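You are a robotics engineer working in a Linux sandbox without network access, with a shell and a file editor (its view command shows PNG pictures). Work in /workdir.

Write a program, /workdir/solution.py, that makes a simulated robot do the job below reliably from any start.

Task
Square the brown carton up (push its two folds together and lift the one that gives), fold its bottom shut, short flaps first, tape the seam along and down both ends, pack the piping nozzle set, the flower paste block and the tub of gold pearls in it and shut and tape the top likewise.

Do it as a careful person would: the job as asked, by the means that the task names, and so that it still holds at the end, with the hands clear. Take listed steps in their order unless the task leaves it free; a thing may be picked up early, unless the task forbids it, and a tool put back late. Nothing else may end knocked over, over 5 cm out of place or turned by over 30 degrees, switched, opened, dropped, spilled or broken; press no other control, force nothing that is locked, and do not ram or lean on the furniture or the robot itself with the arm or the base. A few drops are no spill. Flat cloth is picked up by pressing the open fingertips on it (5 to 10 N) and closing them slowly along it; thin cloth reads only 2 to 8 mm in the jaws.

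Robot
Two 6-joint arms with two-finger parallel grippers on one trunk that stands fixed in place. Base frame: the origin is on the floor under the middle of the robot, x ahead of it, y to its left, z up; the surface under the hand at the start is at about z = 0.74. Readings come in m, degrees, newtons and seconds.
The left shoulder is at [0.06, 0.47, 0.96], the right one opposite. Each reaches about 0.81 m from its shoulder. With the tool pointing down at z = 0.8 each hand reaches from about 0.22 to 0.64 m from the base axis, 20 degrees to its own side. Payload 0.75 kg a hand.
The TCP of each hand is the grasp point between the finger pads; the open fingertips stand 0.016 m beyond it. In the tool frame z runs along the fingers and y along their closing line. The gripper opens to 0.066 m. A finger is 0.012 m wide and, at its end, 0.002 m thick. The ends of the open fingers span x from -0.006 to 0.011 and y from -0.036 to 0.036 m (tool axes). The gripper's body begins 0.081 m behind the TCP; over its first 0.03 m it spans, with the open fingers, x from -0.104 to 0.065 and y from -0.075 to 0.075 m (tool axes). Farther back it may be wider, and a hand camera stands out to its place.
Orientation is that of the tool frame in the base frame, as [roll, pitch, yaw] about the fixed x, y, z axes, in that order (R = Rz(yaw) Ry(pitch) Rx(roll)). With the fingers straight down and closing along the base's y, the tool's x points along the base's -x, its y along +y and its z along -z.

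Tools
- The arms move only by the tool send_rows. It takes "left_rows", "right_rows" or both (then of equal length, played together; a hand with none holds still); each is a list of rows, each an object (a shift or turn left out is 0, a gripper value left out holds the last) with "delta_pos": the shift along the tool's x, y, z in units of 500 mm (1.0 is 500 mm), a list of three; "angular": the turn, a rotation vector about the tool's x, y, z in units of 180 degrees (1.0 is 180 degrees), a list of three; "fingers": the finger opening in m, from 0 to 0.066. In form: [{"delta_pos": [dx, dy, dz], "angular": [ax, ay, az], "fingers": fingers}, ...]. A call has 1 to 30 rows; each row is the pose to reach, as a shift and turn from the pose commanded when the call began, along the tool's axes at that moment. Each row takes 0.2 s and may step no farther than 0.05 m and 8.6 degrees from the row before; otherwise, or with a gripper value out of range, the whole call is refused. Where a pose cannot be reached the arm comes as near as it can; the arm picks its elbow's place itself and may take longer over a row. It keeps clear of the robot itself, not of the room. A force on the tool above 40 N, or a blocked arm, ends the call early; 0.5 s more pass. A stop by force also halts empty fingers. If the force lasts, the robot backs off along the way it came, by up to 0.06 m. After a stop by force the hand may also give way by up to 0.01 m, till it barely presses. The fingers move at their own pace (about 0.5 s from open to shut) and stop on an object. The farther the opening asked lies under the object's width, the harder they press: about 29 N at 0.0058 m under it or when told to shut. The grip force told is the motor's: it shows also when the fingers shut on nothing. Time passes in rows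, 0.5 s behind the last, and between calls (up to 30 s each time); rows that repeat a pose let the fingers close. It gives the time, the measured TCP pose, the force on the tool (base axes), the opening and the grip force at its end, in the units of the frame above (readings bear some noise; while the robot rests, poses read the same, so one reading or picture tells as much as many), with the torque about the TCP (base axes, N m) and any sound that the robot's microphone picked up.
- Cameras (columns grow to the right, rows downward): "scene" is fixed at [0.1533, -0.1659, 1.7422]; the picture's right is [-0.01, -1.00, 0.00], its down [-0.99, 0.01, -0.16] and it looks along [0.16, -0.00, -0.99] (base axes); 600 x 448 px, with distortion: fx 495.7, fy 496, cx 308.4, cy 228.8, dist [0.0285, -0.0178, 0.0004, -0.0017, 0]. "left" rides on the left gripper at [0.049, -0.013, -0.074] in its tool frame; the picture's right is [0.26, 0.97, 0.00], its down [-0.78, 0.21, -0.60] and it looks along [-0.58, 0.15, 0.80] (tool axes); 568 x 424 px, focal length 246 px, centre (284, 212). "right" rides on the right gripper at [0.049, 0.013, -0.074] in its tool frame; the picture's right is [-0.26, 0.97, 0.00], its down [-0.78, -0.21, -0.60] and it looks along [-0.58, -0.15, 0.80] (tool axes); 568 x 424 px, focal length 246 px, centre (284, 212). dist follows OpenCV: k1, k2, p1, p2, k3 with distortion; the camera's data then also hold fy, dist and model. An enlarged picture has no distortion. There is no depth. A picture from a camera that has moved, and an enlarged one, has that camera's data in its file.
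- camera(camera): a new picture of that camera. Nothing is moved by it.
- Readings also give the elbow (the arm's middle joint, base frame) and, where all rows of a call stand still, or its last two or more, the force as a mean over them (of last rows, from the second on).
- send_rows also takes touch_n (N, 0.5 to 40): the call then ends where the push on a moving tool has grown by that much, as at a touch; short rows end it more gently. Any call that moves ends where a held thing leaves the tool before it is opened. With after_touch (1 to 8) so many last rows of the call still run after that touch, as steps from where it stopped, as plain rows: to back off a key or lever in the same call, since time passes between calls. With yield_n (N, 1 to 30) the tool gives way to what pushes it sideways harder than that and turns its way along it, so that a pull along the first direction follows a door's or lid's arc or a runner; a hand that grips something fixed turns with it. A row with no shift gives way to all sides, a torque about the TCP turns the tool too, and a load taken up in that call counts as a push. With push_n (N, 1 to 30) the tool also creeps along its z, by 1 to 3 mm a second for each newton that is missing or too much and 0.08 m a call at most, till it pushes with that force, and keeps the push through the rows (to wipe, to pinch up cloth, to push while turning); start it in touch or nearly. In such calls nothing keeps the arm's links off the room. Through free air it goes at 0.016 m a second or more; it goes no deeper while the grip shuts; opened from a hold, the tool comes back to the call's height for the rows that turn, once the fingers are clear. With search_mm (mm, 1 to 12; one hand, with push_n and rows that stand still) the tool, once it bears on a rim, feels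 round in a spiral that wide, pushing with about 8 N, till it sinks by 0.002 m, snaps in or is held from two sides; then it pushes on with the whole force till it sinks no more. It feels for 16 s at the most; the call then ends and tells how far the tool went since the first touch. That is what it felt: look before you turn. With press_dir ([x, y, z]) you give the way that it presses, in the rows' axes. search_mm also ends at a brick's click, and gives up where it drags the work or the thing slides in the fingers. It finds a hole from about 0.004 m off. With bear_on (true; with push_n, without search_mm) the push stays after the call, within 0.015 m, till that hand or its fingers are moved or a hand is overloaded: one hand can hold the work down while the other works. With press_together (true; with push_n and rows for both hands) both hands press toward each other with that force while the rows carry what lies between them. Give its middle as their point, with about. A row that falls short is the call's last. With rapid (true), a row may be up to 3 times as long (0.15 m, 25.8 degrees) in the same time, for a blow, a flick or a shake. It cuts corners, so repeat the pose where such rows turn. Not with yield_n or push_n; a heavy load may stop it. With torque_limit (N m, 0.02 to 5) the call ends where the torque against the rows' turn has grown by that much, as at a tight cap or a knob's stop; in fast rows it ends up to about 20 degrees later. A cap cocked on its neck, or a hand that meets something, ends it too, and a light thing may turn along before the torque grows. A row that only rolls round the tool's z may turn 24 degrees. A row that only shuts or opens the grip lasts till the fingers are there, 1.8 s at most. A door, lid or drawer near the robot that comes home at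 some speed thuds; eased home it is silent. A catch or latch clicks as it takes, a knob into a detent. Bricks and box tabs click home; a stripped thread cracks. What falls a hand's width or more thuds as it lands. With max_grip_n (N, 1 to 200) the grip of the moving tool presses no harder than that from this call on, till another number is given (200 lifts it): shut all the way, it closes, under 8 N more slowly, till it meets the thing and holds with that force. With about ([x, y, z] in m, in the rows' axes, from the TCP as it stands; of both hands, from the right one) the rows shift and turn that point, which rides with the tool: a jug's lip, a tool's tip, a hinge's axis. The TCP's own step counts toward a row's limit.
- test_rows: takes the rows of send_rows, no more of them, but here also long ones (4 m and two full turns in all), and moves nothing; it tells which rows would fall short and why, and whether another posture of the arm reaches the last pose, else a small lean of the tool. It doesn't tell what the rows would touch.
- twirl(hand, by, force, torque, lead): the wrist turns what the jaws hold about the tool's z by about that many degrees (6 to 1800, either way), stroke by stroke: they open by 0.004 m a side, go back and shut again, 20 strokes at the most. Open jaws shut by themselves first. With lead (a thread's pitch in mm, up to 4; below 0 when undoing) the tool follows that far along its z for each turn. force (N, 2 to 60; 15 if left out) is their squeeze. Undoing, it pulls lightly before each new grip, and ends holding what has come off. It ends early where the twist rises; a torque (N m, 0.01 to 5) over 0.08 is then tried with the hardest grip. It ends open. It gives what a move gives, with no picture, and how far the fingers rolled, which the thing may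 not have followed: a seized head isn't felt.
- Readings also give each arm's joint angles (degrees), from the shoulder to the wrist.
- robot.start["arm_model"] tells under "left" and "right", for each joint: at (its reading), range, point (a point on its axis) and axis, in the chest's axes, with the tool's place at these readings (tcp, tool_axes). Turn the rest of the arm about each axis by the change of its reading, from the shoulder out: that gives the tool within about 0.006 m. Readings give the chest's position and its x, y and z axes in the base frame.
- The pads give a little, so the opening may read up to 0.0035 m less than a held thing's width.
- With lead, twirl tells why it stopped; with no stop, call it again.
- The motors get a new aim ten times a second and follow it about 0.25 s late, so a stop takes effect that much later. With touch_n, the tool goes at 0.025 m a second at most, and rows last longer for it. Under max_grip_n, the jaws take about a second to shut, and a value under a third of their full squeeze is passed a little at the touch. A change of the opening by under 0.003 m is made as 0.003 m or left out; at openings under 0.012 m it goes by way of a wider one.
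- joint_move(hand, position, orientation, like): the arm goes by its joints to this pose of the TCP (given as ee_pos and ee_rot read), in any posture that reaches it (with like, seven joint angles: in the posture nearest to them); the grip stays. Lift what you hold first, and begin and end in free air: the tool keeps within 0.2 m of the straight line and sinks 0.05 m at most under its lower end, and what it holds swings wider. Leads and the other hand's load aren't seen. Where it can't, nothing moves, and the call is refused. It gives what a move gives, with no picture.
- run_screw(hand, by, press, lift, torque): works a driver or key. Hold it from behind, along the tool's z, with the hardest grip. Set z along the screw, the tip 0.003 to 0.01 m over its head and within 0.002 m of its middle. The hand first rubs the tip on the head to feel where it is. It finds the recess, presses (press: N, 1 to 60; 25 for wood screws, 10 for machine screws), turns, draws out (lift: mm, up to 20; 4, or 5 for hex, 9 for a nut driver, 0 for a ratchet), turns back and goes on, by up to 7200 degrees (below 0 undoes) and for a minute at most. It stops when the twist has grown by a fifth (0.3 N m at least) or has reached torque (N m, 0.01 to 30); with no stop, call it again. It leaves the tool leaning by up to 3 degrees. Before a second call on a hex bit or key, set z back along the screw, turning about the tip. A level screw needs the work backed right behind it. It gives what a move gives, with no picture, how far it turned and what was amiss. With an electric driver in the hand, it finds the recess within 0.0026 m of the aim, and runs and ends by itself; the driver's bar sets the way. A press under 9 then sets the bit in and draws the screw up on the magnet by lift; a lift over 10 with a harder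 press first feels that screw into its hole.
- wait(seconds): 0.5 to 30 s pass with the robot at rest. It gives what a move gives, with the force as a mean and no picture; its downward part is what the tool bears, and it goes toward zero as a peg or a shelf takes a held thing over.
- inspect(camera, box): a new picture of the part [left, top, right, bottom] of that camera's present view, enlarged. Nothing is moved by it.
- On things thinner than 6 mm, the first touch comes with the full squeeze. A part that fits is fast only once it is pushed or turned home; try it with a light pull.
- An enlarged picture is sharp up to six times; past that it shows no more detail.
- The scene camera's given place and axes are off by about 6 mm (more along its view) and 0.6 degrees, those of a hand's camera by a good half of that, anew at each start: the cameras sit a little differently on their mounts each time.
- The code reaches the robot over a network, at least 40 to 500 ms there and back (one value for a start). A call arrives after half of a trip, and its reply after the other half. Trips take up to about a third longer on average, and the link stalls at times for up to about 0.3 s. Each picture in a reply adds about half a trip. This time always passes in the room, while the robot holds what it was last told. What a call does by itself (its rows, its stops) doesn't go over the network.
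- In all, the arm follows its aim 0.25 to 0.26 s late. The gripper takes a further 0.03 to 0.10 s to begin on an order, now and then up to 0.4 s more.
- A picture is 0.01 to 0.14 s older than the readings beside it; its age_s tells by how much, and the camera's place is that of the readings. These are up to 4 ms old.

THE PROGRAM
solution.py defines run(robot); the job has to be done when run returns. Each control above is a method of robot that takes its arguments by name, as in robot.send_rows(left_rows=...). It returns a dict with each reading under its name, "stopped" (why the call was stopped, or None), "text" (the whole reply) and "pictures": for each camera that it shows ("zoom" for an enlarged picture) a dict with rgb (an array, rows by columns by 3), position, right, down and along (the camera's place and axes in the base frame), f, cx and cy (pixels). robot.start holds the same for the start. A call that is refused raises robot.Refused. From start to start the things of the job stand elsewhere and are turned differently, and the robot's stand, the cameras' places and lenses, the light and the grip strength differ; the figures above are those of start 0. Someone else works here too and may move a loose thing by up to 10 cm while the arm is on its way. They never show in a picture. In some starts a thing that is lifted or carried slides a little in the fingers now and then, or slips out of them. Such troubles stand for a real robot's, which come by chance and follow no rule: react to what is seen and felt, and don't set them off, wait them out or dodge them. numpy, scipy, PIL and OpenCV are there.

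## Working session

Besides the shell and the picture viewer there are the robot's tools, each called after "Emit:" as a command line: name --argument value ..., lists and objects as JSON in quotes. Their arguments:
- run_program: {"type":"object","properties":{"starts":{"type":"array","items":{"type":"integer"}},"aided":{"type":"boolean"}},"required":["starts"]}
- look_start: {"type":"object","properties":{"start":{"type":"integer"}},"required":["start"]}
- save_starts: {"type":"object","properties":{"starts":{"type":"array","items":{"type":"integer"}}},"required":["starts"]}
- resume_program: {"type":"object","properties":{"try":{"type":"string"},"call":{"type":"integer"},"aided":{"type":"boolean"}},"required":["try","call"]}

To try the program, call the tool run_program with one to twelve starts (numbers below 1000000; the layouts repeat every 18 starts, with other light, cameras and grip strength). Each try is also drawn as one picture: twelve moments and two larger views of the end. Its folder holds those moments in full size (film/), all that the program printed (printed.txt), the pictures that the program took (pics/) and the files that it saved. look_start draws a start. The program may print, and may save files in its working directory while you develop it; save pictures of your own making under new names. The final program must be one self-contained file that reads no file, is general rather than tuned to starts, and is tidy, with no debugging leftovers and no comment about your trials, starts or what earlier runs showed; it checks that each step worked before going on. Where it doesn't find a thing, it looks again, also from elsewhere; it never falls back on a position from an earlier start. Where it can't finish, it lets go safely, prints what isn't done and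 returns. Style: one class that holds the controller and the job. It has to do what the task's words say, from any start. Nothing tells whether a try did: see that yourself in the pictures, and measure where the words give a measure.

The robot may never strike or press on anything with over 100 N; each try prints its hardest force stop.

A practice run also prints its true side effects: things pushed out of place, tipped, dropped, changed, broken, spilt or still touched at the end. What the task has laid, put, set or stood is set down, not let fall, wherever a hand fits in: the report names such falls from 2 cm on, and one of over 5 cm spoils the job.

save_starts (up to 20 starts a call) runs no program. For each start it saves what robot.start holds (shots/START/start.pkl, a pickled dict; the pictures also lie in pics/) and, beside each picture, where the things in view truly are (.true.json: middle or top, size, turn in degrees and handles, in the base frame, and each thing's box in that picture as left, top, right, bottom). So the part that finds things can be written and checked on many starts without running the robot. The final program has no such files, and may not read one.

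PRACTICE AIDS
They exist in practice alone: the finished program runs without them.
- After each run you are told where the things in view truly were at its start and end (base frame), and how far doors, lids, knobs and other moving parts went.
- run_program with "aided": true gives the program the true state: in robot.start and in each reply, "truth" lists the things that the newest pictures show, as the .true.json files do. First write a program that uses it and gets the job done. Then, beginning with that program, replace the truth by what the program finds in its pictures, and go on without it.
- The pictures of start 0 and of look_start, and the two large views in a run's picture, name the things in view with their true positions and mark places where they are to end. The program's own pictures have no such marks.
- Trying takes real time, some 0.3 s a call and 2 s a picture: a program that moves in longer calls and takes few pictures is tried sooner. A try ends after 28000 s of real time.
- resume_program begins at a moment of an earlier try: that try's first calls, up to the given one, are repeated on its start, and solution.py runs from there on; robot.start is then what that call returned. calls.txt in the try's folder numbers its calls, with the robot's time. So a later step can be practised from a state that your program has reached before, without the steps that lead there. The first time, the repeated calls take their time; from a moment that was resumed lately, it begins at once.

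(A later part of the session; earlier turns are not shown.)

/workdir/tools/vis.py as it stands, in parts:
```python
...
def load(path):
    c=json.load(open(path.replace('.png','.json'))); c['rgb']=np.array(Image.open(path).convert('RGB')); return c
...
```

View /workdir/out/m.png

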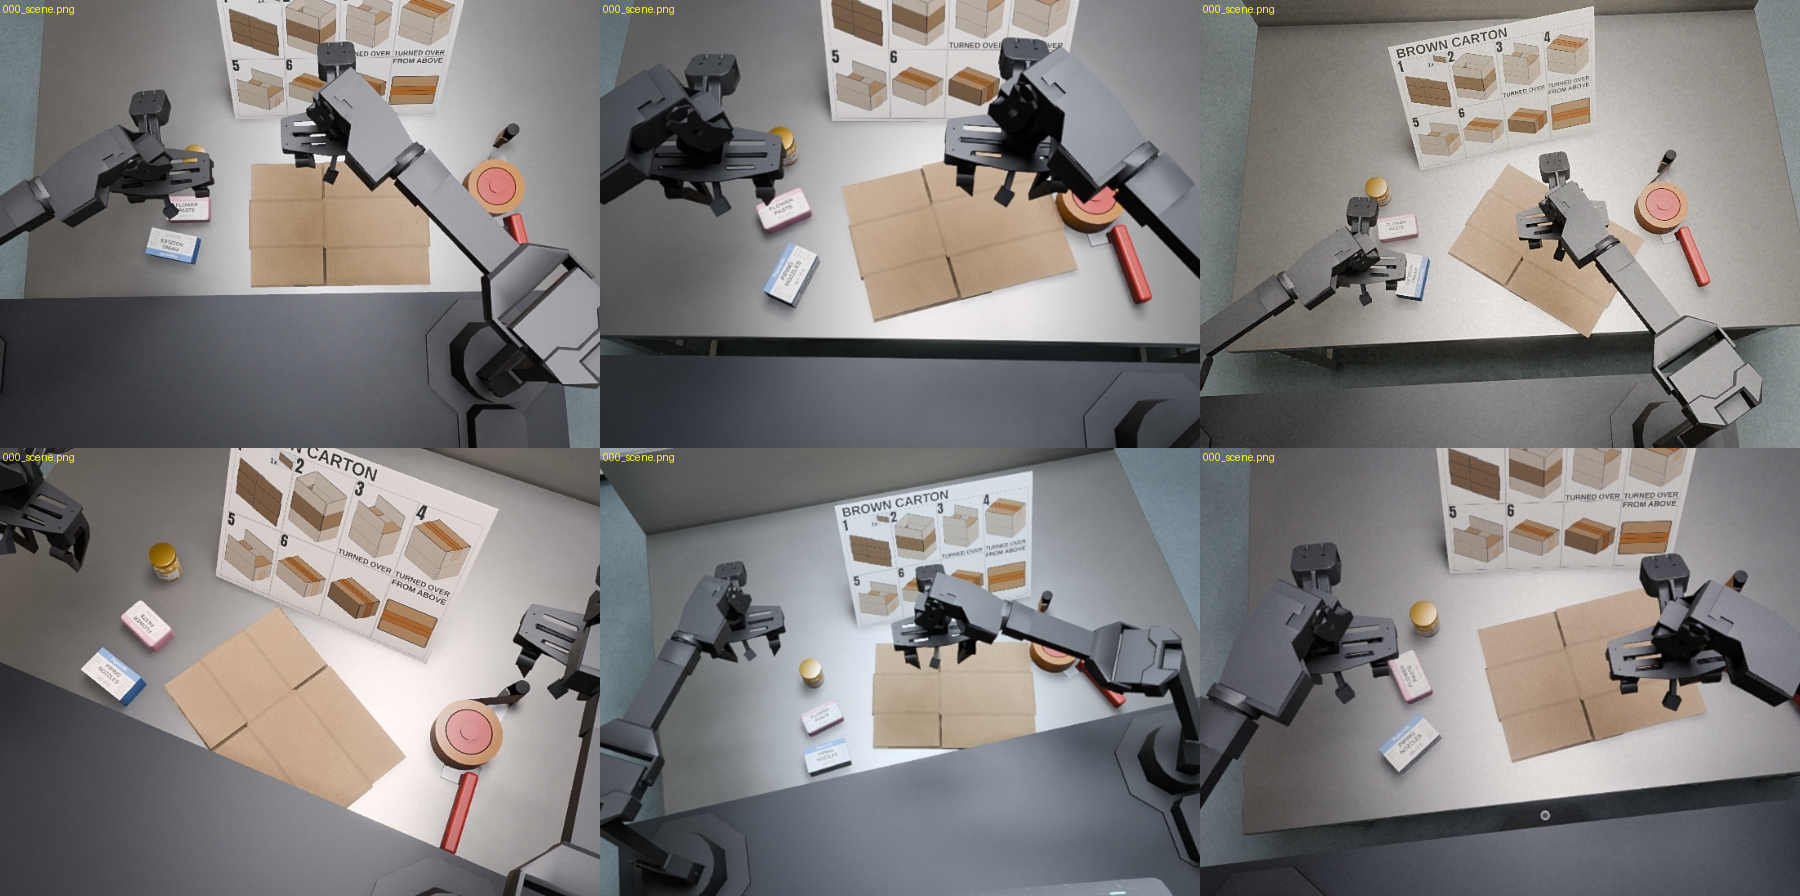

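```bash
cd /workdir; python3 - <<'E'
import json,glob,numpy as np
print(json.dumps(json.load(open(glob.glob('shots/0/pics/*scene*.true.json')[0])))[:1800])
for s in range(18):
    T={}
    for f in glob.glob(f'shots/{s}/pics/*.true.json'):
        d=json.load(open(f)); d=d if isinstance(d,list) else d.get('things',d)
        for t in d: T[t['name']]=t
    o=[]
    for k,t in sorted(T.items()):
        if 'wall' in k or 'flap' in k: continue
        c=t.get('centre') or t.get('top'); o.append('%s(%d,%d,%d)'%(k.split()[-1][:4],c[0]*1e3,c[1]*1e3,t.get('yaw',0)))
    print(s,*o)
E
cat tools/vis.py
```

```text
{"time_s": 0.0, "things": [{"name": "brown carton", "centre": [0.32, -0.15, 0.742], "size": [0.21, 0.101, 0.004], "yaw": -90.0, "tilt": 0, "foot_top_z": [0.74, 0.743]}, {"name": "piping nozzle set", "centre": [0.276, 0.102, 0.76], "size": [0.09, 0.052, 0.04], "yaw": 77.0, "tilt": 0, "foot_top_z": [0.74, 0.78], "box": [145, 227, 201, 265]}, {"name": "brown carton inside", "top": [0.275, -0.15, 0.818], "size": [0.198, 0.138], "yaw": -90.0}, {"name": "flower paste block", "centre": [0.35, 0.075, 0.757], "size": [0.085, 0.05, 0.034], "yaw": -90.0, "tilt": 0, "foot_top_z": [0.74, 0.774], "box": [166, 196, 211, 223]}, {"name": "tub of gold pearls", "centre": [0.445, 0.055, 0.772], "size": [0.048, 0.048, 0.064], "yaw": -90.0, "tilt": 0, "foot_top_z": [0.74, 0.804], "box": [182, 145, 206, 163]}, {"name": "brown carton left wall", "centre": [0.32, -0.12, 0.748], "moves": "turns", "axis": [-1.0, 0.0, 0.0], "pivot": [0.32, -0.195, 0.749], "now": 2.0, "shut_open": [90.0, 0.0], "box": [249, 199, 324, 248]}, {"name": "brown carton left top flap", "centre": [0.405, -0.12, 0.748], "handles": [[0.435, -0.12, 0.748]], "moves": "turns", "axis": [0.0, 1.0, -0.03], "pivot": [0.367, -0.12,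 0.748], "now": 0.0, "shut_open": [90.0, 0.0], "box": [251, 163, 322, 201]}, {"name": "brown carton left bottom flap", "centre": [0.235, -0.12, 0.748], "handles": [[0.205, -0.144, 0.749]], "moves": "turns", "axis": [0.0, -1.0, 0.03], "pivot": [0.273, -0.12, 0.748], "now": 0.0, "shut_open": [90.0, 0.0], "box": [250, 246, 324, 285]}, {"name": "brown carton back top flap", "centre": [0.409, -0.3, 0.751], "handles": [[0.439, -0.3, 0.751]], "moves": "turns", "axis": [0.0, 1.0, 0.0], "pivot": [0.371, -0.3, 0.751], "now": 0.0, "shut_open": [90.0, 0.0], "box": [324, 161, 405, 198]}, {"name": "brown carton front top
0 cart(320,-150,-90) insi(275,-150,-90) leaf(640,-225,-90) bloc(350,75,-90) set(276,102,77) gun(345,-545,10) pear(445,55,-90)
1 cart(361,-90,-87) insi(316,-92,-87) leaf(698,-216,-87) bloc(379,150,-91) set(277,89,-81) gun(387,-444,2) pear(520,115,-116)
2 cart(411,-183,-121) insi(372,-161,-121) leaf(704,-187,-99) bloc(410,108,78) set(297,88,-96) gun(406,-515,4) pear(509,83,-73)
3 cart(396,-130,-75) insi(353,-142,-75) bloc(437,96,-63) set(320,71,-23) gun(427,-450,13) pear(553,106,-63)
4 cart(361,-96,-90) insi(316,-96,-90) leaf(682,-145,-96) bloc(398,140,-172) set(286,167,114) gun(415,-482,-2) pear(491,114,-91)
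5 cart(320,-50,-90) insi(275,-50,-90) leaf(640,-125,-90) bloc(336,212,-60) set(230,166,-111) pear(445,155,-90)
6 insi(406,-133,-91) leaf(758,-135,-79) bloc(442,145,-42) set(331,64,118) gun(456,-496,16) pear(561,100,-102)
7 insi(471,-192,-124) leaf(795,-191,-79) bloc(519,45,-83) set(406,11,168) gun(502,-554,14) pear(600,86,-97)
8 cart(318,-72,-119) insi(279,-50,-119) leaf(579,-124,-92) bloc(346,152,69) set(239,158,-105) gun(335,-440,1) pear(466,174,-113)
9 cart(395,-206,-121) insi(356,-183,-121) leaf(701,-301,-89) bloc(405,45,-61) set(283,86,-71) gun(393,-547,13) pear(494,50,-99)
10 cart(352,-18,-100) insi(308,-10,-100) leaf(708,-68,-92) bloc(398,242,-127) set(284,248,39) gun(389,-362,20) pear(494,216,-70)
11 cart(320,-100,-90) insi(275,-100,-90) leaf(640,-175,-90) bloc(366,84,67) set(239,66,-116) gun(345,-495,10) pear(445,105,-90)
12 cart(346,-27,-103) insi(302,-17,-103) leaf(630,-135,-91) bloc(334,194,-75) set(243,197,-85) gun(349,-373,22) pear(435,198,-106)
13 insi(405,-181,-116) leaf(726,-250,-85) bloc(439,5,-93) set(354,29,-83) gun(429,-577,14) pear(525,2,-73)
14 cart(357,-128,-79) insi(313,-137,-79) leaf(704,-239,-101) bloc(407,136,154) set(286,131,-15) gun(374,-508,23) pear(513,115,-90)
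15 cart(429,9,-82) insi(385,2,-82) leaf(738,-47,-94) bloc(457,253,19) set(338,259,-52) gun(421,-368,25) pear(557,218,-65)
16 insi(376,-39,-143) bloc(420,137,74) set(307,209,14) pear(502,130,-94)
17 cart(320,-100,-90) insi(275,-100,-90) leaf(640,-175,-90) bloc(350,125,-90) set(230,92,-169) gun(345,-495,10) pear(445,105,-90)
import numpy as np, json, cv2
from PIL import Image
from scipy.spatial.transform import Rotation as Rot
def load(path):
    c=json.load(open(path.replace('.png','.json'))); c['rgb']=np.array(Image.open(path).convert('RGB')); return c
def proj(c,P):
    d=np.asarray(P,float)-np.array(c['position']); z=d@np.array(c['along']); x=d@np.array(c['right'])/z; y=d@np.array(c['down'])/z
    if 'dist' in c:
        k1,k2,p1,p2,k3=c['dist']; r=x*x+y*y; g=1+k1*r+k2*r*r+k3*r**3
        x,y=x*g+2*p1*x*y+p2*(r+2*x*x),y*g+p1*(r+2*y*y)+2*p2*x*y
    return np.stack([c['f']*x+c['cx'],c.get('fy',c['f'])*y+c['cy']],-1)
def rect(c,o,ex,ey,xr,yr,res=0.0005,grid=0.02):
    xs=np.arange(xr[0],xr[1],res); ys=np.arange(yr[1],yr[0],-res)
    X,Y=np.meshgrid(xs,ys); P=np.array(o)+X[...,None]*np.array(ex)+Y[...,None]*np.array(ey)
    uv=proj(c,P).astype(np.float32)
    im=cv2.remap(c['rgb'],uv[...,0],uv[...,1],cv2.INTER_CUBIC)
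    if grid:
        ov=im.copy()
        for g in np.arange(np.ceil(xr[0]/grid)*grid,xr[1],grid):
            u=int(round((g-xr[0])/res)); cv2.line(ov,(u,0),(u,im.shape[0]),(0,255,0),1); cv2.putText(ov,str(int(round(g*1000))),(u+1,10),0,0.35,(0,0,255),1); cv2.putText(im,str(int(round(g*1000))),(u+1,10),0,0.35,(0,0,255),1)
        for g in np.arange(np.ceil(yr[0]/grid)*grid,yr[1],grid):
            v=int(round((yr[1]-g)/res)); cv2.line(ov,(0,v),(im.shape[1],v),(0,255,0),1); cv2.putText(ov,str(int(round(g*1000))),(0,v-1),0,0.35,(0,0,255),1); cv2.putText(im,str(int(round(g*1000))),(0,v-1),0,0.35,(0,0,255),1)
        im=cv2.addWeighted(im,0.7,ov,0.3,0)
    return im
```

```bash
cd /workdir; for e in e15 e18 e20 e23; do echo "## $e"; sed -n '/^def run/,$p' exp/$e.py; done
```

```text
## e15
def run(robot):
    b=B(robot,STATE); b.n=49; b.pic(); u=U(35); v=np.cross(u,Z); C=V(0.35,-0.1,0.866); P=C+0.085*v-0.02*u
    b.go(right=[(P+0.135*Z,pinchR(u,-4,20,-1))],step=0.015); b.tr()
    b.go(right=[(P+0.104*Z,pinchR(u,-4,20,-1))],step=0.008); b.tr()
    b.go(right=(None,None,0.04),hold=2,quiet=True)
    b.go(right=(P+0.17*Z-0.03*u-0.02*v,pinchR(u,5,20,-1)),step=0.015,quiet=True); b.pic(); b.tr(); b.mark('a')
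    C,u,a,w,th=boxf(b); u=flat(u); v=np.cross(u,Z); C=C+0.105*(-u)+0.105*u
    b.jgo(right=pinch_short(C+0.07*Z,u,-1,0,f=0.05),quiet=True)
    b.go(right=pinch_short(C,u,-1,0),step=0.015); b.tr()
    b.go(right=(None,None,0),hold=3,quiet=True); b.tr()
    for ph in(15,30,45,55):
        b.go(right=pinch_short(C,u,-1,ph),step=0.01,astep=4,quiet=ph!=55); b.tr()
    b.pic()
    b.go(right=pinch_short(C,u,-1,20),step=0.01,astep=4,quiet=True); b.tr()
    b.go(right=(None,None,0.05),hold=3,quiet=True); b.tr()
    b.go(right=pinch_short(C,u,-1,15,r=0.14),step=0.015,quiet=True); b.tr(); b.pic(); b.mark('b')
## e18
def run(robot):
    b=B(robot,STATE); b.pic(); C,u,a,w,th=boxf(b); u=flat(u); v=np.cross(u,Z)
    L=lambda **k:pinch_long(C,u,1,-6,du=0.03,psi=-25,sx=1,**k)
    b.jgo(left=pinch_long(C,u,1,-6,du=0.09,psi=-40,sx=1,r=0.13,f=0.05),right=poke(C,u,-1,0,off=0.05,up=0.05,dv=0.04),quiet=True)
    b.go(left=L(),step=0.015,quiet=True)
    b.go(left=(None,None,0),hold=3); b.tr()
    b.pic(); C,u,a,w,th=boxf(b); u=flat(u); v=np.cross(u,Z)
    S=lambda ph,**k:poke(C,u,-1,ph,**k)
    b.go(right=[S(15,off=0.03,dv=0.05),S(20,dv=0.05)],step=0.015,quiet=True); b.tr()
    for p,dv in((35,0.05),(55,0.05),(75,0.045),(95,0.03)):
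        b.go(right=S(p,dv=dv),step=0.008,quiet=p!=95); b.tr()
        if abs(boxf(b)[4]-90)>25: b.pic(); return
    b.go(right=S(40,dv=0.015,up=0.02,r=0.04),step=0.015,quiet=True); b.tr(); b.mark('a')
    K=dict(r=0.035,dv=0.015,fw=10)
    b.go(right=[S(60,out=25,**K),S(90,out=20,**K),S(115,out=15,**K)],step=0.01,quiet=True); b.tr()
    b.go(right=S(135,out=10,**K),step=0.008); b.tr()
    b.go(right=S(135,out=10,up=-0.012,**K),step=0.008); b.tr()
    b.pic()
    b.go(right=S(90,out=15,up=0.09,**K),step=0.015,quiet=True); b.tr(); b.mark('b')
## e20
def run(robot):
    b=B(robot,STATE); b.pic(); C,u,a,w,th=boxf(b); u=flat(u); v=np.cross(u,Z)
    p,R=b.cmd['left']; T=rv(Z,-43); C2=V(0.34,-0.01,C[2]); p2=C2+T@(p-C)
    b.go(left=[(p+0.025*Z,R),(p2+0.025*Z,T@R),(p2,T@R)],right=(b.cmd['right'][0]+V(0,-0.08,0.03),None),step=0.012,quiet=True)
    b.go(left=(None,None,0.05),hold=2,quiet=True)
    b.pic(); b.tr(); C,u,a,w,th=boxf(b) if b.r.__class__.__name__!='F' else (C2,T@u,0,0,0); u=flat(u); v=np.cross(u,Z)
    b.go(left=pinch_long(C,u,1,-6,du=0.09,psi=-40,sx=1,r=0.13),step=0.015,quiet=True)
    Rr=lambda ph,**k:pinch_long(C,u,1,ph,**{**dict(du=-0.03,psi=12,sx=-1),**k})
    b.jgo(left=poke(C,u,1,0,off=0.05,up=0.05,dv=0.015),right=(Rr(-5,r=0.115,du=-0.06)[0],Rr(12,psi=30)[1],0.05),quiet=True)
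    b.go(right=Rr(-5),step=0.015,quiet=True)
    b.go(right=(None,None,0),hold=3); b.tr()
    b.pic(); C,u,a,w,th=boxf(b) if b.r.__class__.__name__!='F' else (C,u,0,0,0); u=flat(u); v=np.cross(u,Z)
    S=lambda ph,**k:poke(C,u,1,ph,**k)
    b.go(left=[S(0,off=0.03,dv=0.025),S(0,dv=0.025)],step=0.015,quiet=True); b.tr()
    K=dict(dv=0.015,fw=10)
    b.go(left=[S(20,dv=0.025),S(45,dv=0.02,r=0.055)],step=0.008); b.tr()
    if abs(boxf(b)[4]-90)>25: b.pic(); return
    b.go(left=[S(70,out=25,r=0.045,**K),S(90,out=20,r=0.04,**K),S(115,out=10,r=0.035,**K),S(135,out=0,r=0.035,**K),S(155,out=-8,r=0.035,**K)],step=0.008); b.tr()
    b.call('wait',seconds=15)
    b.go(left=[S(110,out=5,r=0.035,**K),S(70,out=20,up=0.09,r=0.035,**K)],step=0.015,quiet=True); b.tr(); b.mark('a')
    F=lambda ph,**k:poke_long(C,u,-1,ph,du=0.03,sw=30,**k)
    b.go(left=[F(0,off=0.04,up=0.06),F(0,off=0.03),F(0)],step=0.02,quiet=True)
    for p in(30,60,100):
        b.go(left=[F(p-15,out=25),F(p,out=20)],step=0.008,quiet=p!=100); b.tr()
    b.pic(); b.call('wait',seconds=15)
    b.go(left=F(40,up=0.06),step=0.015,quiet=True); b.tr()
    b.go(left=(V(0.3,0.15,1.05),None),quiet=True)
    for p in(25,45,58):
        b.go(right=Rr(p),step=0.01,astep=4,quiet=p!=58); b.tr()
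    b.call('wait',seconds=20); b.tr()
    b.go(right=Rr(45),step=0.01,astep=4,quiet=True)
    b.go(right=(None,None,0.03),hold=2,quiet=True); b.tr()
    b.go(right=[Rr(40,r=0.11),Rr(20,r=0.14,du=-0.15,psi=30)],step=0.015,quiet=True); b.pic(); b.tr(); b.mark('b')
## e23
def run(robot):
    b=B(robot,STATE); C,u,v=look(b,V(0.345,-0.03,0.866),U(51)); C[2]=0.866
    b.go(left=(b.cmd['left'][0]-0.005*Z,None),quiet=True)
    def groove(pt,ph,t=17):
        R=frame(-Z+v*np.tan(np.radians(t))+u*np.tan(np.radians(12)),u); y=R[:,1]*np.sign(R[:,1]@v)
        return tip(pt-0.034*y,R,0.066)
    H=C-0.075*v+0.051*Z-0.02*u
    b.jgo(right=groove(onflap(H,-v,0,0.10,0.03),0),quiet=True)
    b.go(right=[groove(onflap(H,-v,0,0.06,0.02),0),groove(onflap(H,-v,0,0.06,0.006),0)],step=0.015,quiet=True)
    if not press(b,'right','left',H,-v,groove): b.pic(); return
    b.go(left=(None,None,0.066),hold=2,quiet=True); C,u,v=look(b,C,u); b.mark('a')
    def G(pt,ph): return tip(pt-0.033*v,frame(-Z-u*np.tan(np.radians(30)),u),0.066)
    H=C+0.075*v+0.051*Z+0.05*u
    b.go(left=G(onflap(H,v,0,0.05,0.008),0),step=0.01,quiet=True); b.tr()
    if not press(b,'left','right',H,v,G,r=0.047): b.pic(); return
    b.pic(); p,R=b.cmd['right']
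    b.go(right=[(p+0.05*Z-0.01*v,R),(p+0.12*Z-0.12*u-0.05*v,R)],step=0.02,quiet=True); look(b,C,u); b.rep('left'); b.pic('left'); b.mark('b')
```

```bash
cd /workdir; for e in e27 e28 e29 e30 e31; do echo "## $e"; sed -n '/^def run/,$p' exp/$e.py; done; ls exp runs | tr '\n' ' '
```

```text
## e27
def run(robot):
    b=B(robot,STATE); C,u,v=look(b,V(0.356,-0.034,0.866),U(58)); G=GT(35); M=np.array([u,v,Z])
    t=b.truth['red tape gun']; c=V(*t['centre']); Rg=rv(Z,t['yaw']); p=c+Rg@G[0]; R=Rg@G[1]
    b.jgo(right=(p+0.08*Z-0.04*R[:,2],R,0.05),quiet=True); b.go(right=[(p-0.04*R[:,2],R),(p+0.001*Z,R)],step=0.015)
    b.go(right=(None,None,0.0),hold=4,quiet=True)
    b.go(right=[(p+0.1*Z,R),(V(0.36,-0.5,1.08),R)],step=0.02); b.pic(); G=inhand(b,G)
    q=ik('right',*at_roller(C-0.22*u+0.06*Z,gunR(u,20),G)); print(np.degrees(q))
    jq(b,'right',[q]); b.pic(); G=inhand(b,G); b.mem['G']=G; b.mark('a')
    def P(a,z,th,Fu=0,Fz=0):
        return at_roller(C+a*u+z*Z,gunR(u,th),G)+(Fu*u+Fz*Z,G[1].T@(ROLLER-G[0]),None)
    def mv(*L,step=0.006):
        track(b,{'right':[P(*l) for l in L]},step=step,W={'right':(5.5,G[1].T@(V(0.03,0,0)-G[0]))})
        p,R=b.pose('right'); Rg=R@G[1].T; print(b.n,L[-1],'roller',np.round(M@(p+Rg@(ROLLER-G[0])-C)*1e3),'th %.0f'%np.degrees(np.arctan2(Rg[:,0]@u,-Rg[2,0])),'o%.1f'%(b.last['right_opening']*1e3),'L',np.round(M@(b.pose('left')[0]-C)*1e3))
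    mv((-0.15,-0.005,20),step=0.015); b.pic(); G=inhand(b,G); b.mem['G']=G
    mv((-0.13,-0.005,20)); mv((-0.12,-0.005,20,4)); mv((-0.12,0.005,20,4)); mv((-0.12,0.005,20,6),(-0.12,0.015,20,6)); mv((-0.12,0.015,20,8),(-0.12,0.025,20,8)); mv((-0.12,0.05,20,8)); b.pic(); b.tr(); inhand(b,G)
    mv((-0.117,0.061,20,6,-3),(-0.108,0.066,20,3,-8),(-0.09,0.066,15,2,-9)); mv((-0.04,0.066,10,2,-9)); b.pic('left'); b.pic(); b.tr(); inhand(b,G); b.mark('b')
## e28
def run(robot):
    b=B(robot,STATE); C=V(0.356,-0.034,0.866); u=U(58); v=np.cross(u,Z); G=GT(35); M=np.array([u,v,Z])
    b.pic(); G=inhand(b,G); TH=35
    q=ik('right',*at_roller(C-0.17*u+0.03*Z,gunR(u,TH-5),G)); print(np.degrees(q))
    jq(b,'right',[q]); b.pic(); G=inhand(b,G); b.mem['G']=G; b.mark('a')
    b.mem['L']=b.pose('left')+(-14*Z,0*Z,None)
    def P(a,z,th,Fu=0,Fz=0):
        return at_roller(C+a*u+z*Z,gunR(u,th),G)+(Fu*u+Fz*Z,G[1].T@(ROLLER-G[0]),None)
    def mv(*L,step=0.006):
        track(b,{'right':[P(*l) for l in L],'left':[b.mem['L']]},step=step,W={'right':(5.5,G[1].T@(V(0.03,0,0)-G[0]))})
        p,R=b.pose('right'); Rg=R@G[1].T; print(b.n,L[-1],'roller',np.round(M@(p+Rg@(ROLLER-G[0])-C)*1e3),'th %.0f'%np.degrees(np.arctan2(Rg[:,0]@u,-Rg[2,0])),'o%.1f'%(b.last['right_opening']*1e3),'L',np.round(M@(b.pose('left')[0]-C)*1e3))
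    mv((-0.14,-0.005,TH),step=0.015); b.pic(); G=inhand(b,G); b.mem['G']=G
    mv((-0.12,-0.005,TH),(-0.117,-0.005,TH,5)); mv((-0.117,0.02,TH,5)); mv((-0.117,0.02,TH,7),(-0.117,0.05,TH,7)); b.pic(); b.tr(); inhand(b,G)
    mv((-0.114,0.061,TH-3,5,-4),(-0.105,0.066,TH-8,2,-8),(-0.09,0.066,15,1,-9)); mv((-0.04,0.066,10,1,-9)); b.pic('left'); b.pic(); b.tr(); inhand(b,G); b.mark('b')
## e29
def run(robot):
    b=B(robot,STATE); C=V(0.357,-0.028,0.866); u=U(60); v=np.cross(u,Z); G=b.mem['G']; M=np.array([u,v,Z]); TH=35; b.mem.pop('trk')
    def P(a,z,th,Fu=0,Fz=0):
        return at_roller(C+a*u+z*Z,gunR(u,th),G)+(Fu*u+Fz*Z,G[1].T@(ROLLER-G[0]),None)
    def mv(*L,step=0.006,left=None):
        track(b,{'right':[P(*l) for l in L],'left':left or [b.mem['L']]},step=step,W={'right':(5.5,G[1].T@(V(0.03,0,0)-G[0]))})
        p,R=b.pose('right'); Rg=R@G[1].T; print(b.n,L[-1],'roller',np.round(M@(p+Rg@(ROLLER-G[0])-C)*1e3),'th %.0f'%np.degrees(np.arctan2(Rg[:,0]@u,-Rg[2,0])),'o%.1f'%(b.last['right_opening']*1e3),'L',np.round(M@(b.pose('left')[0]-C)*1e3))
    mv((-0.112,0.065,TH,5)); mv((-0.112,0.085,TH,1)); b.pic(); G=inhand(b,G)
    mv((-0.10,0.075,TH-8),(-0.098,0.066,TH-10,1,-8)); mv((-0.07,0.066,15,2,-9)); mv((-0.04,0.066,10,2,-9)); b.pic('left'); b.pic(); b.tr(); G=inhand(b,G); b.mem['G']=G; b.mark('b')
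    # left hand to the back flap's side
    p,R=b.pose('left'); S=lambda du,up,f=None:tip(C+du*u+0.056*v+(0.0545+up)*Z,frame(-Z-v*np.tan(np.radians(38))-u*np.tan(np.radians(20)),u))[:2]
    mv((-0.04,0.066,10,0,-9),left=[(p+0.02*Z,R,0*Z,0*Z,None)],step=0.015); b.pic(); b.tr()
    mv((-0.04,0.066,10,0,-9),left=[S(0.06,0.03)+(0*Z,0*Z,0.0),S(0.05,0.0)+(-14*Z,0*Z,0.0)],step=0.015); b.mem['L']=S(0.05,0)+(-14*Z,0*Z,0.0)
    b.pic('left'); b.pic(); b.tr(); b.mark('c')
    mv((0.02,0.066,-15,2,-9)); mv((0.095,0.066,-45,2,-8)); b.pic(); b.tr(); G=inhand(b,G); b.mem['G']=G; b.mark('d'); b.zoom(C+0.05*Z,0.15)
## e30
def run(robot):
    b=B(robot,STATE); C=V(0.353,-0.036,0.866); u=U(60); v=np.cross(u,Z); G=b.mem['G']; M=np.array([u,v,Z]); b.mem['trk'].pop('right')
    def P(a,z,th,Fu=0,Fz=0):
        return at_roller(C+a*u+z*Z,gunR(u,th),G)+(Fu*u+Fz*Z,G[1].T@(ROLLER-G[0]),None)
    def mv(*L,step=0.006,left=None):
        track(b,{'right':[P(*l) for l in L],'left':left or [b.mem['L']]},step=step,W={'right':(5.5,G[1].T@(V(0.03,0,0)-G[0]))})
        p,R=b.pose('right'); Rg=R@G[1].T; print(b.n,L[-1],'roller',np.round(M@(p+Rg@(ROLLER-G[0])-C)*1e3),'th %.0f'%np.degrees(np.arctan2(Rg[:,0]@u,-Rg[2,0])),'o%.1f'%(b.last['right_opening']*1e3),'L',np.round(M@(b.pose('left')[0]-C)*1e3),'q',np.round(np.degrees(b.q('right'))))
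    mv((0.10,0.066,-52,1,-7)); mv((0.112,0.066,-55,1,-5)); mv((0.122,0.06,-57,0,-2)); mv((0.122,0.042,-60,0,0),(0.117,0.042,-60,-5.5,0)); b.pic(); inhand(b,G); b.mark('a')
    mv((0.117,0.025,-60,-5.5,0)); mv((0.117,0.0,-60,-5.5,0)); b.pic(); b.tr(); G=inhand(b,G); b.mem['G']=G; b.mark('b')
    for th in(-50,-42,-35,-28): mv((0.117,0.0,th,-5,0))
    b.pic(); inhand(b,G); b.mark('c')
    mv((0.15,0.0,-30,0,0)); mv((0.16,0.1,-30,0,0),step=0.012); mv((0.05,0.16,-20,0,0),(-0.05,0.16,0,0,0),step=0.02); b.pic(); b.tr()
    p,R=b.pose('left'); b.go(left=(p+0.06*Z+0.03*v,R,0.066),quiet=True); 
    b.jgo(left=(C+0.17*u+0.08*v+0.06*Z,frame(-u*0.5-v*0.5-Z*0.7,u+v),0.066),quiet=True); b.pic('left'); b.zoom(C+0.05*Z,0.17); b.mark('d')
## e31
def run(robot):
    b=B(robot,STATE); b.mem.pop('trk'); G=GT(35); b.pic(); C,u=boxf(b)[:2]; u=flat(u); G=inhand(b,G)
    p,R=b.cmd['left']; b.go(left=(p+0.1*Z+0.05*Y,R),quiet=True)
    b.jgo(left=(V(0.3,0.2,1.1),frame(-Z-0.3*Y,-X)),quiet=True)
    Rg=rv(Z,30); c=V(0.43,-0.52,0.769); P=lambda z:(c+Rg@G[0]+z*Z,Rg@G[1])
    jq(b,'right',[ik('right',*P(0.25))]); b.pic(); G=inhand(b,G)
    W={'right':(5.5,G[1].T@(V(0.03,0,0)-G[0]))}
    track(b,{'right':[P(0.04)+(0*Z,0*Z,None)]},W=W); b.rep('right')
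    track(b,{'right':[P(0.0)+(0*Z,0*Z,None),P(0)+(-6*Z,0*Z,None)]},W=W,step=0.008); b.rep('right'); b.pic(); b.tr()
    b.go(right=(None,None,0.05),hold=2,quiet=True); p,R=b.pose('right'); b.go(right=[(p-0.05*R[:,2],R),(p+0.15*Z-0.05*R[:,2],R)],quiet=True); b.pic(); b.tr()
    for nm,x,fs in(('a',Z,(0.066,0.05,0.0)),('b',X,(0.066,))):
        R=frame(-Y,x); b.jgo(left=(V(0.33,-0.05,1.2),R,0.066),quiet=True)
        for f in fs:
            b.go(left=(None,None,f),hold=2,quiet=True); b.zoom(V(0.33,0.02,1.2),0.13); b.mem['m%s%d'%(nm,f*1e3)]=b.pose('left')
    b.mark('a'); b.pic(); C,u=boxf(b)[:2]; u=flat(u); v=np.cross(u,Z); g0=np.degrees(np.arctan2(-u[0],u[1])); C[2]=0.85; print(C,g0)
    S={'left':1,'right':-1}
    def pads(C,g,k,F,gap=0,up=0):
        v=np.cross(U(g),Z); return {h:wall_pose(C+up*Z,s*v,0.0785,rv(s*v,-s*180*k),25-60*k,F,gap=gap) for h,s in S.items()}
    def mv(L,**k):
        track(b,{h:[l[h] for l in L] for h in S},**k); print(b.n,*[np.round((b.pose(h)[0]-L[-1][h][0])*1e3) for h in S]); b.pic(); b.tr()
    b.jgo(**{h:t[:2]+(0.066,) for h,t in pads(C,g0,0,0,0.05,0.1).items()},quiet=True)
    mv([pads(C,g0,0,0,0.04),pads(C,g0,0,0,0.01)]); mv([pads(C,g0,0,0,0),pads(C,g0,0,6)],step=0.008); b.mark('b')
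    D=V(0.36,0.0,0.93)
    mv([pads(C+0.02*Z,g0,0,6),pads(D,85,0,6)],step=0.012)
    mv([pads(D,85,k,6) for k in np.linspace(0,0.5,13)[1:]],astep=7.9); mv([pads(D,85,k,6) for k in np.linspace(0.5,1,13)[1:]],astep=7.9)
    E=V(0.36,0.04,0.81); mv([pads(E+0.02*Z,85,1,6),pads(E-0.01*Z,85,1,6)],step=0.01); b.mark('c')
    mv([pads(E,85,1,0),pads(E,85,1,0,0.03),pads(E,85,1,0,0.08,0.15)],step=0.015); b.mark('d')
exp: box.py e1.py e10.py e11.py e12.py e13.py e14.py e15.py e16.py e17.py e18.py e19.py e2.py e20.py e21.py e22.py e23.py e24.py e25.py e26.py e27.py e28.py e29.py e3.py e30.py e31.py e32.py e33.py e34.py e35.py e4.py e5.py e6.py e7.py e8.py e9.py gun.py  runs: 002_start6 003_start6 004_start6 005_start15 006_start15 007_start15 008_start15 009_start15 010_start15 011_start15 012_start15 013_start15 014_start15 015_start15 016_start15 017_start15 018_start15 019_start15 020_start15 021_start15 022_start15 023_start15 024_start15 025_start15 026_start15 027_start15 028_start15 029_start15 030_start15 031_start15 032_start15 033_start15 034_start15 035_start15 036_start15 037_start15 038_start15 039_start15 040_start15 041_start15 042_start15 
```

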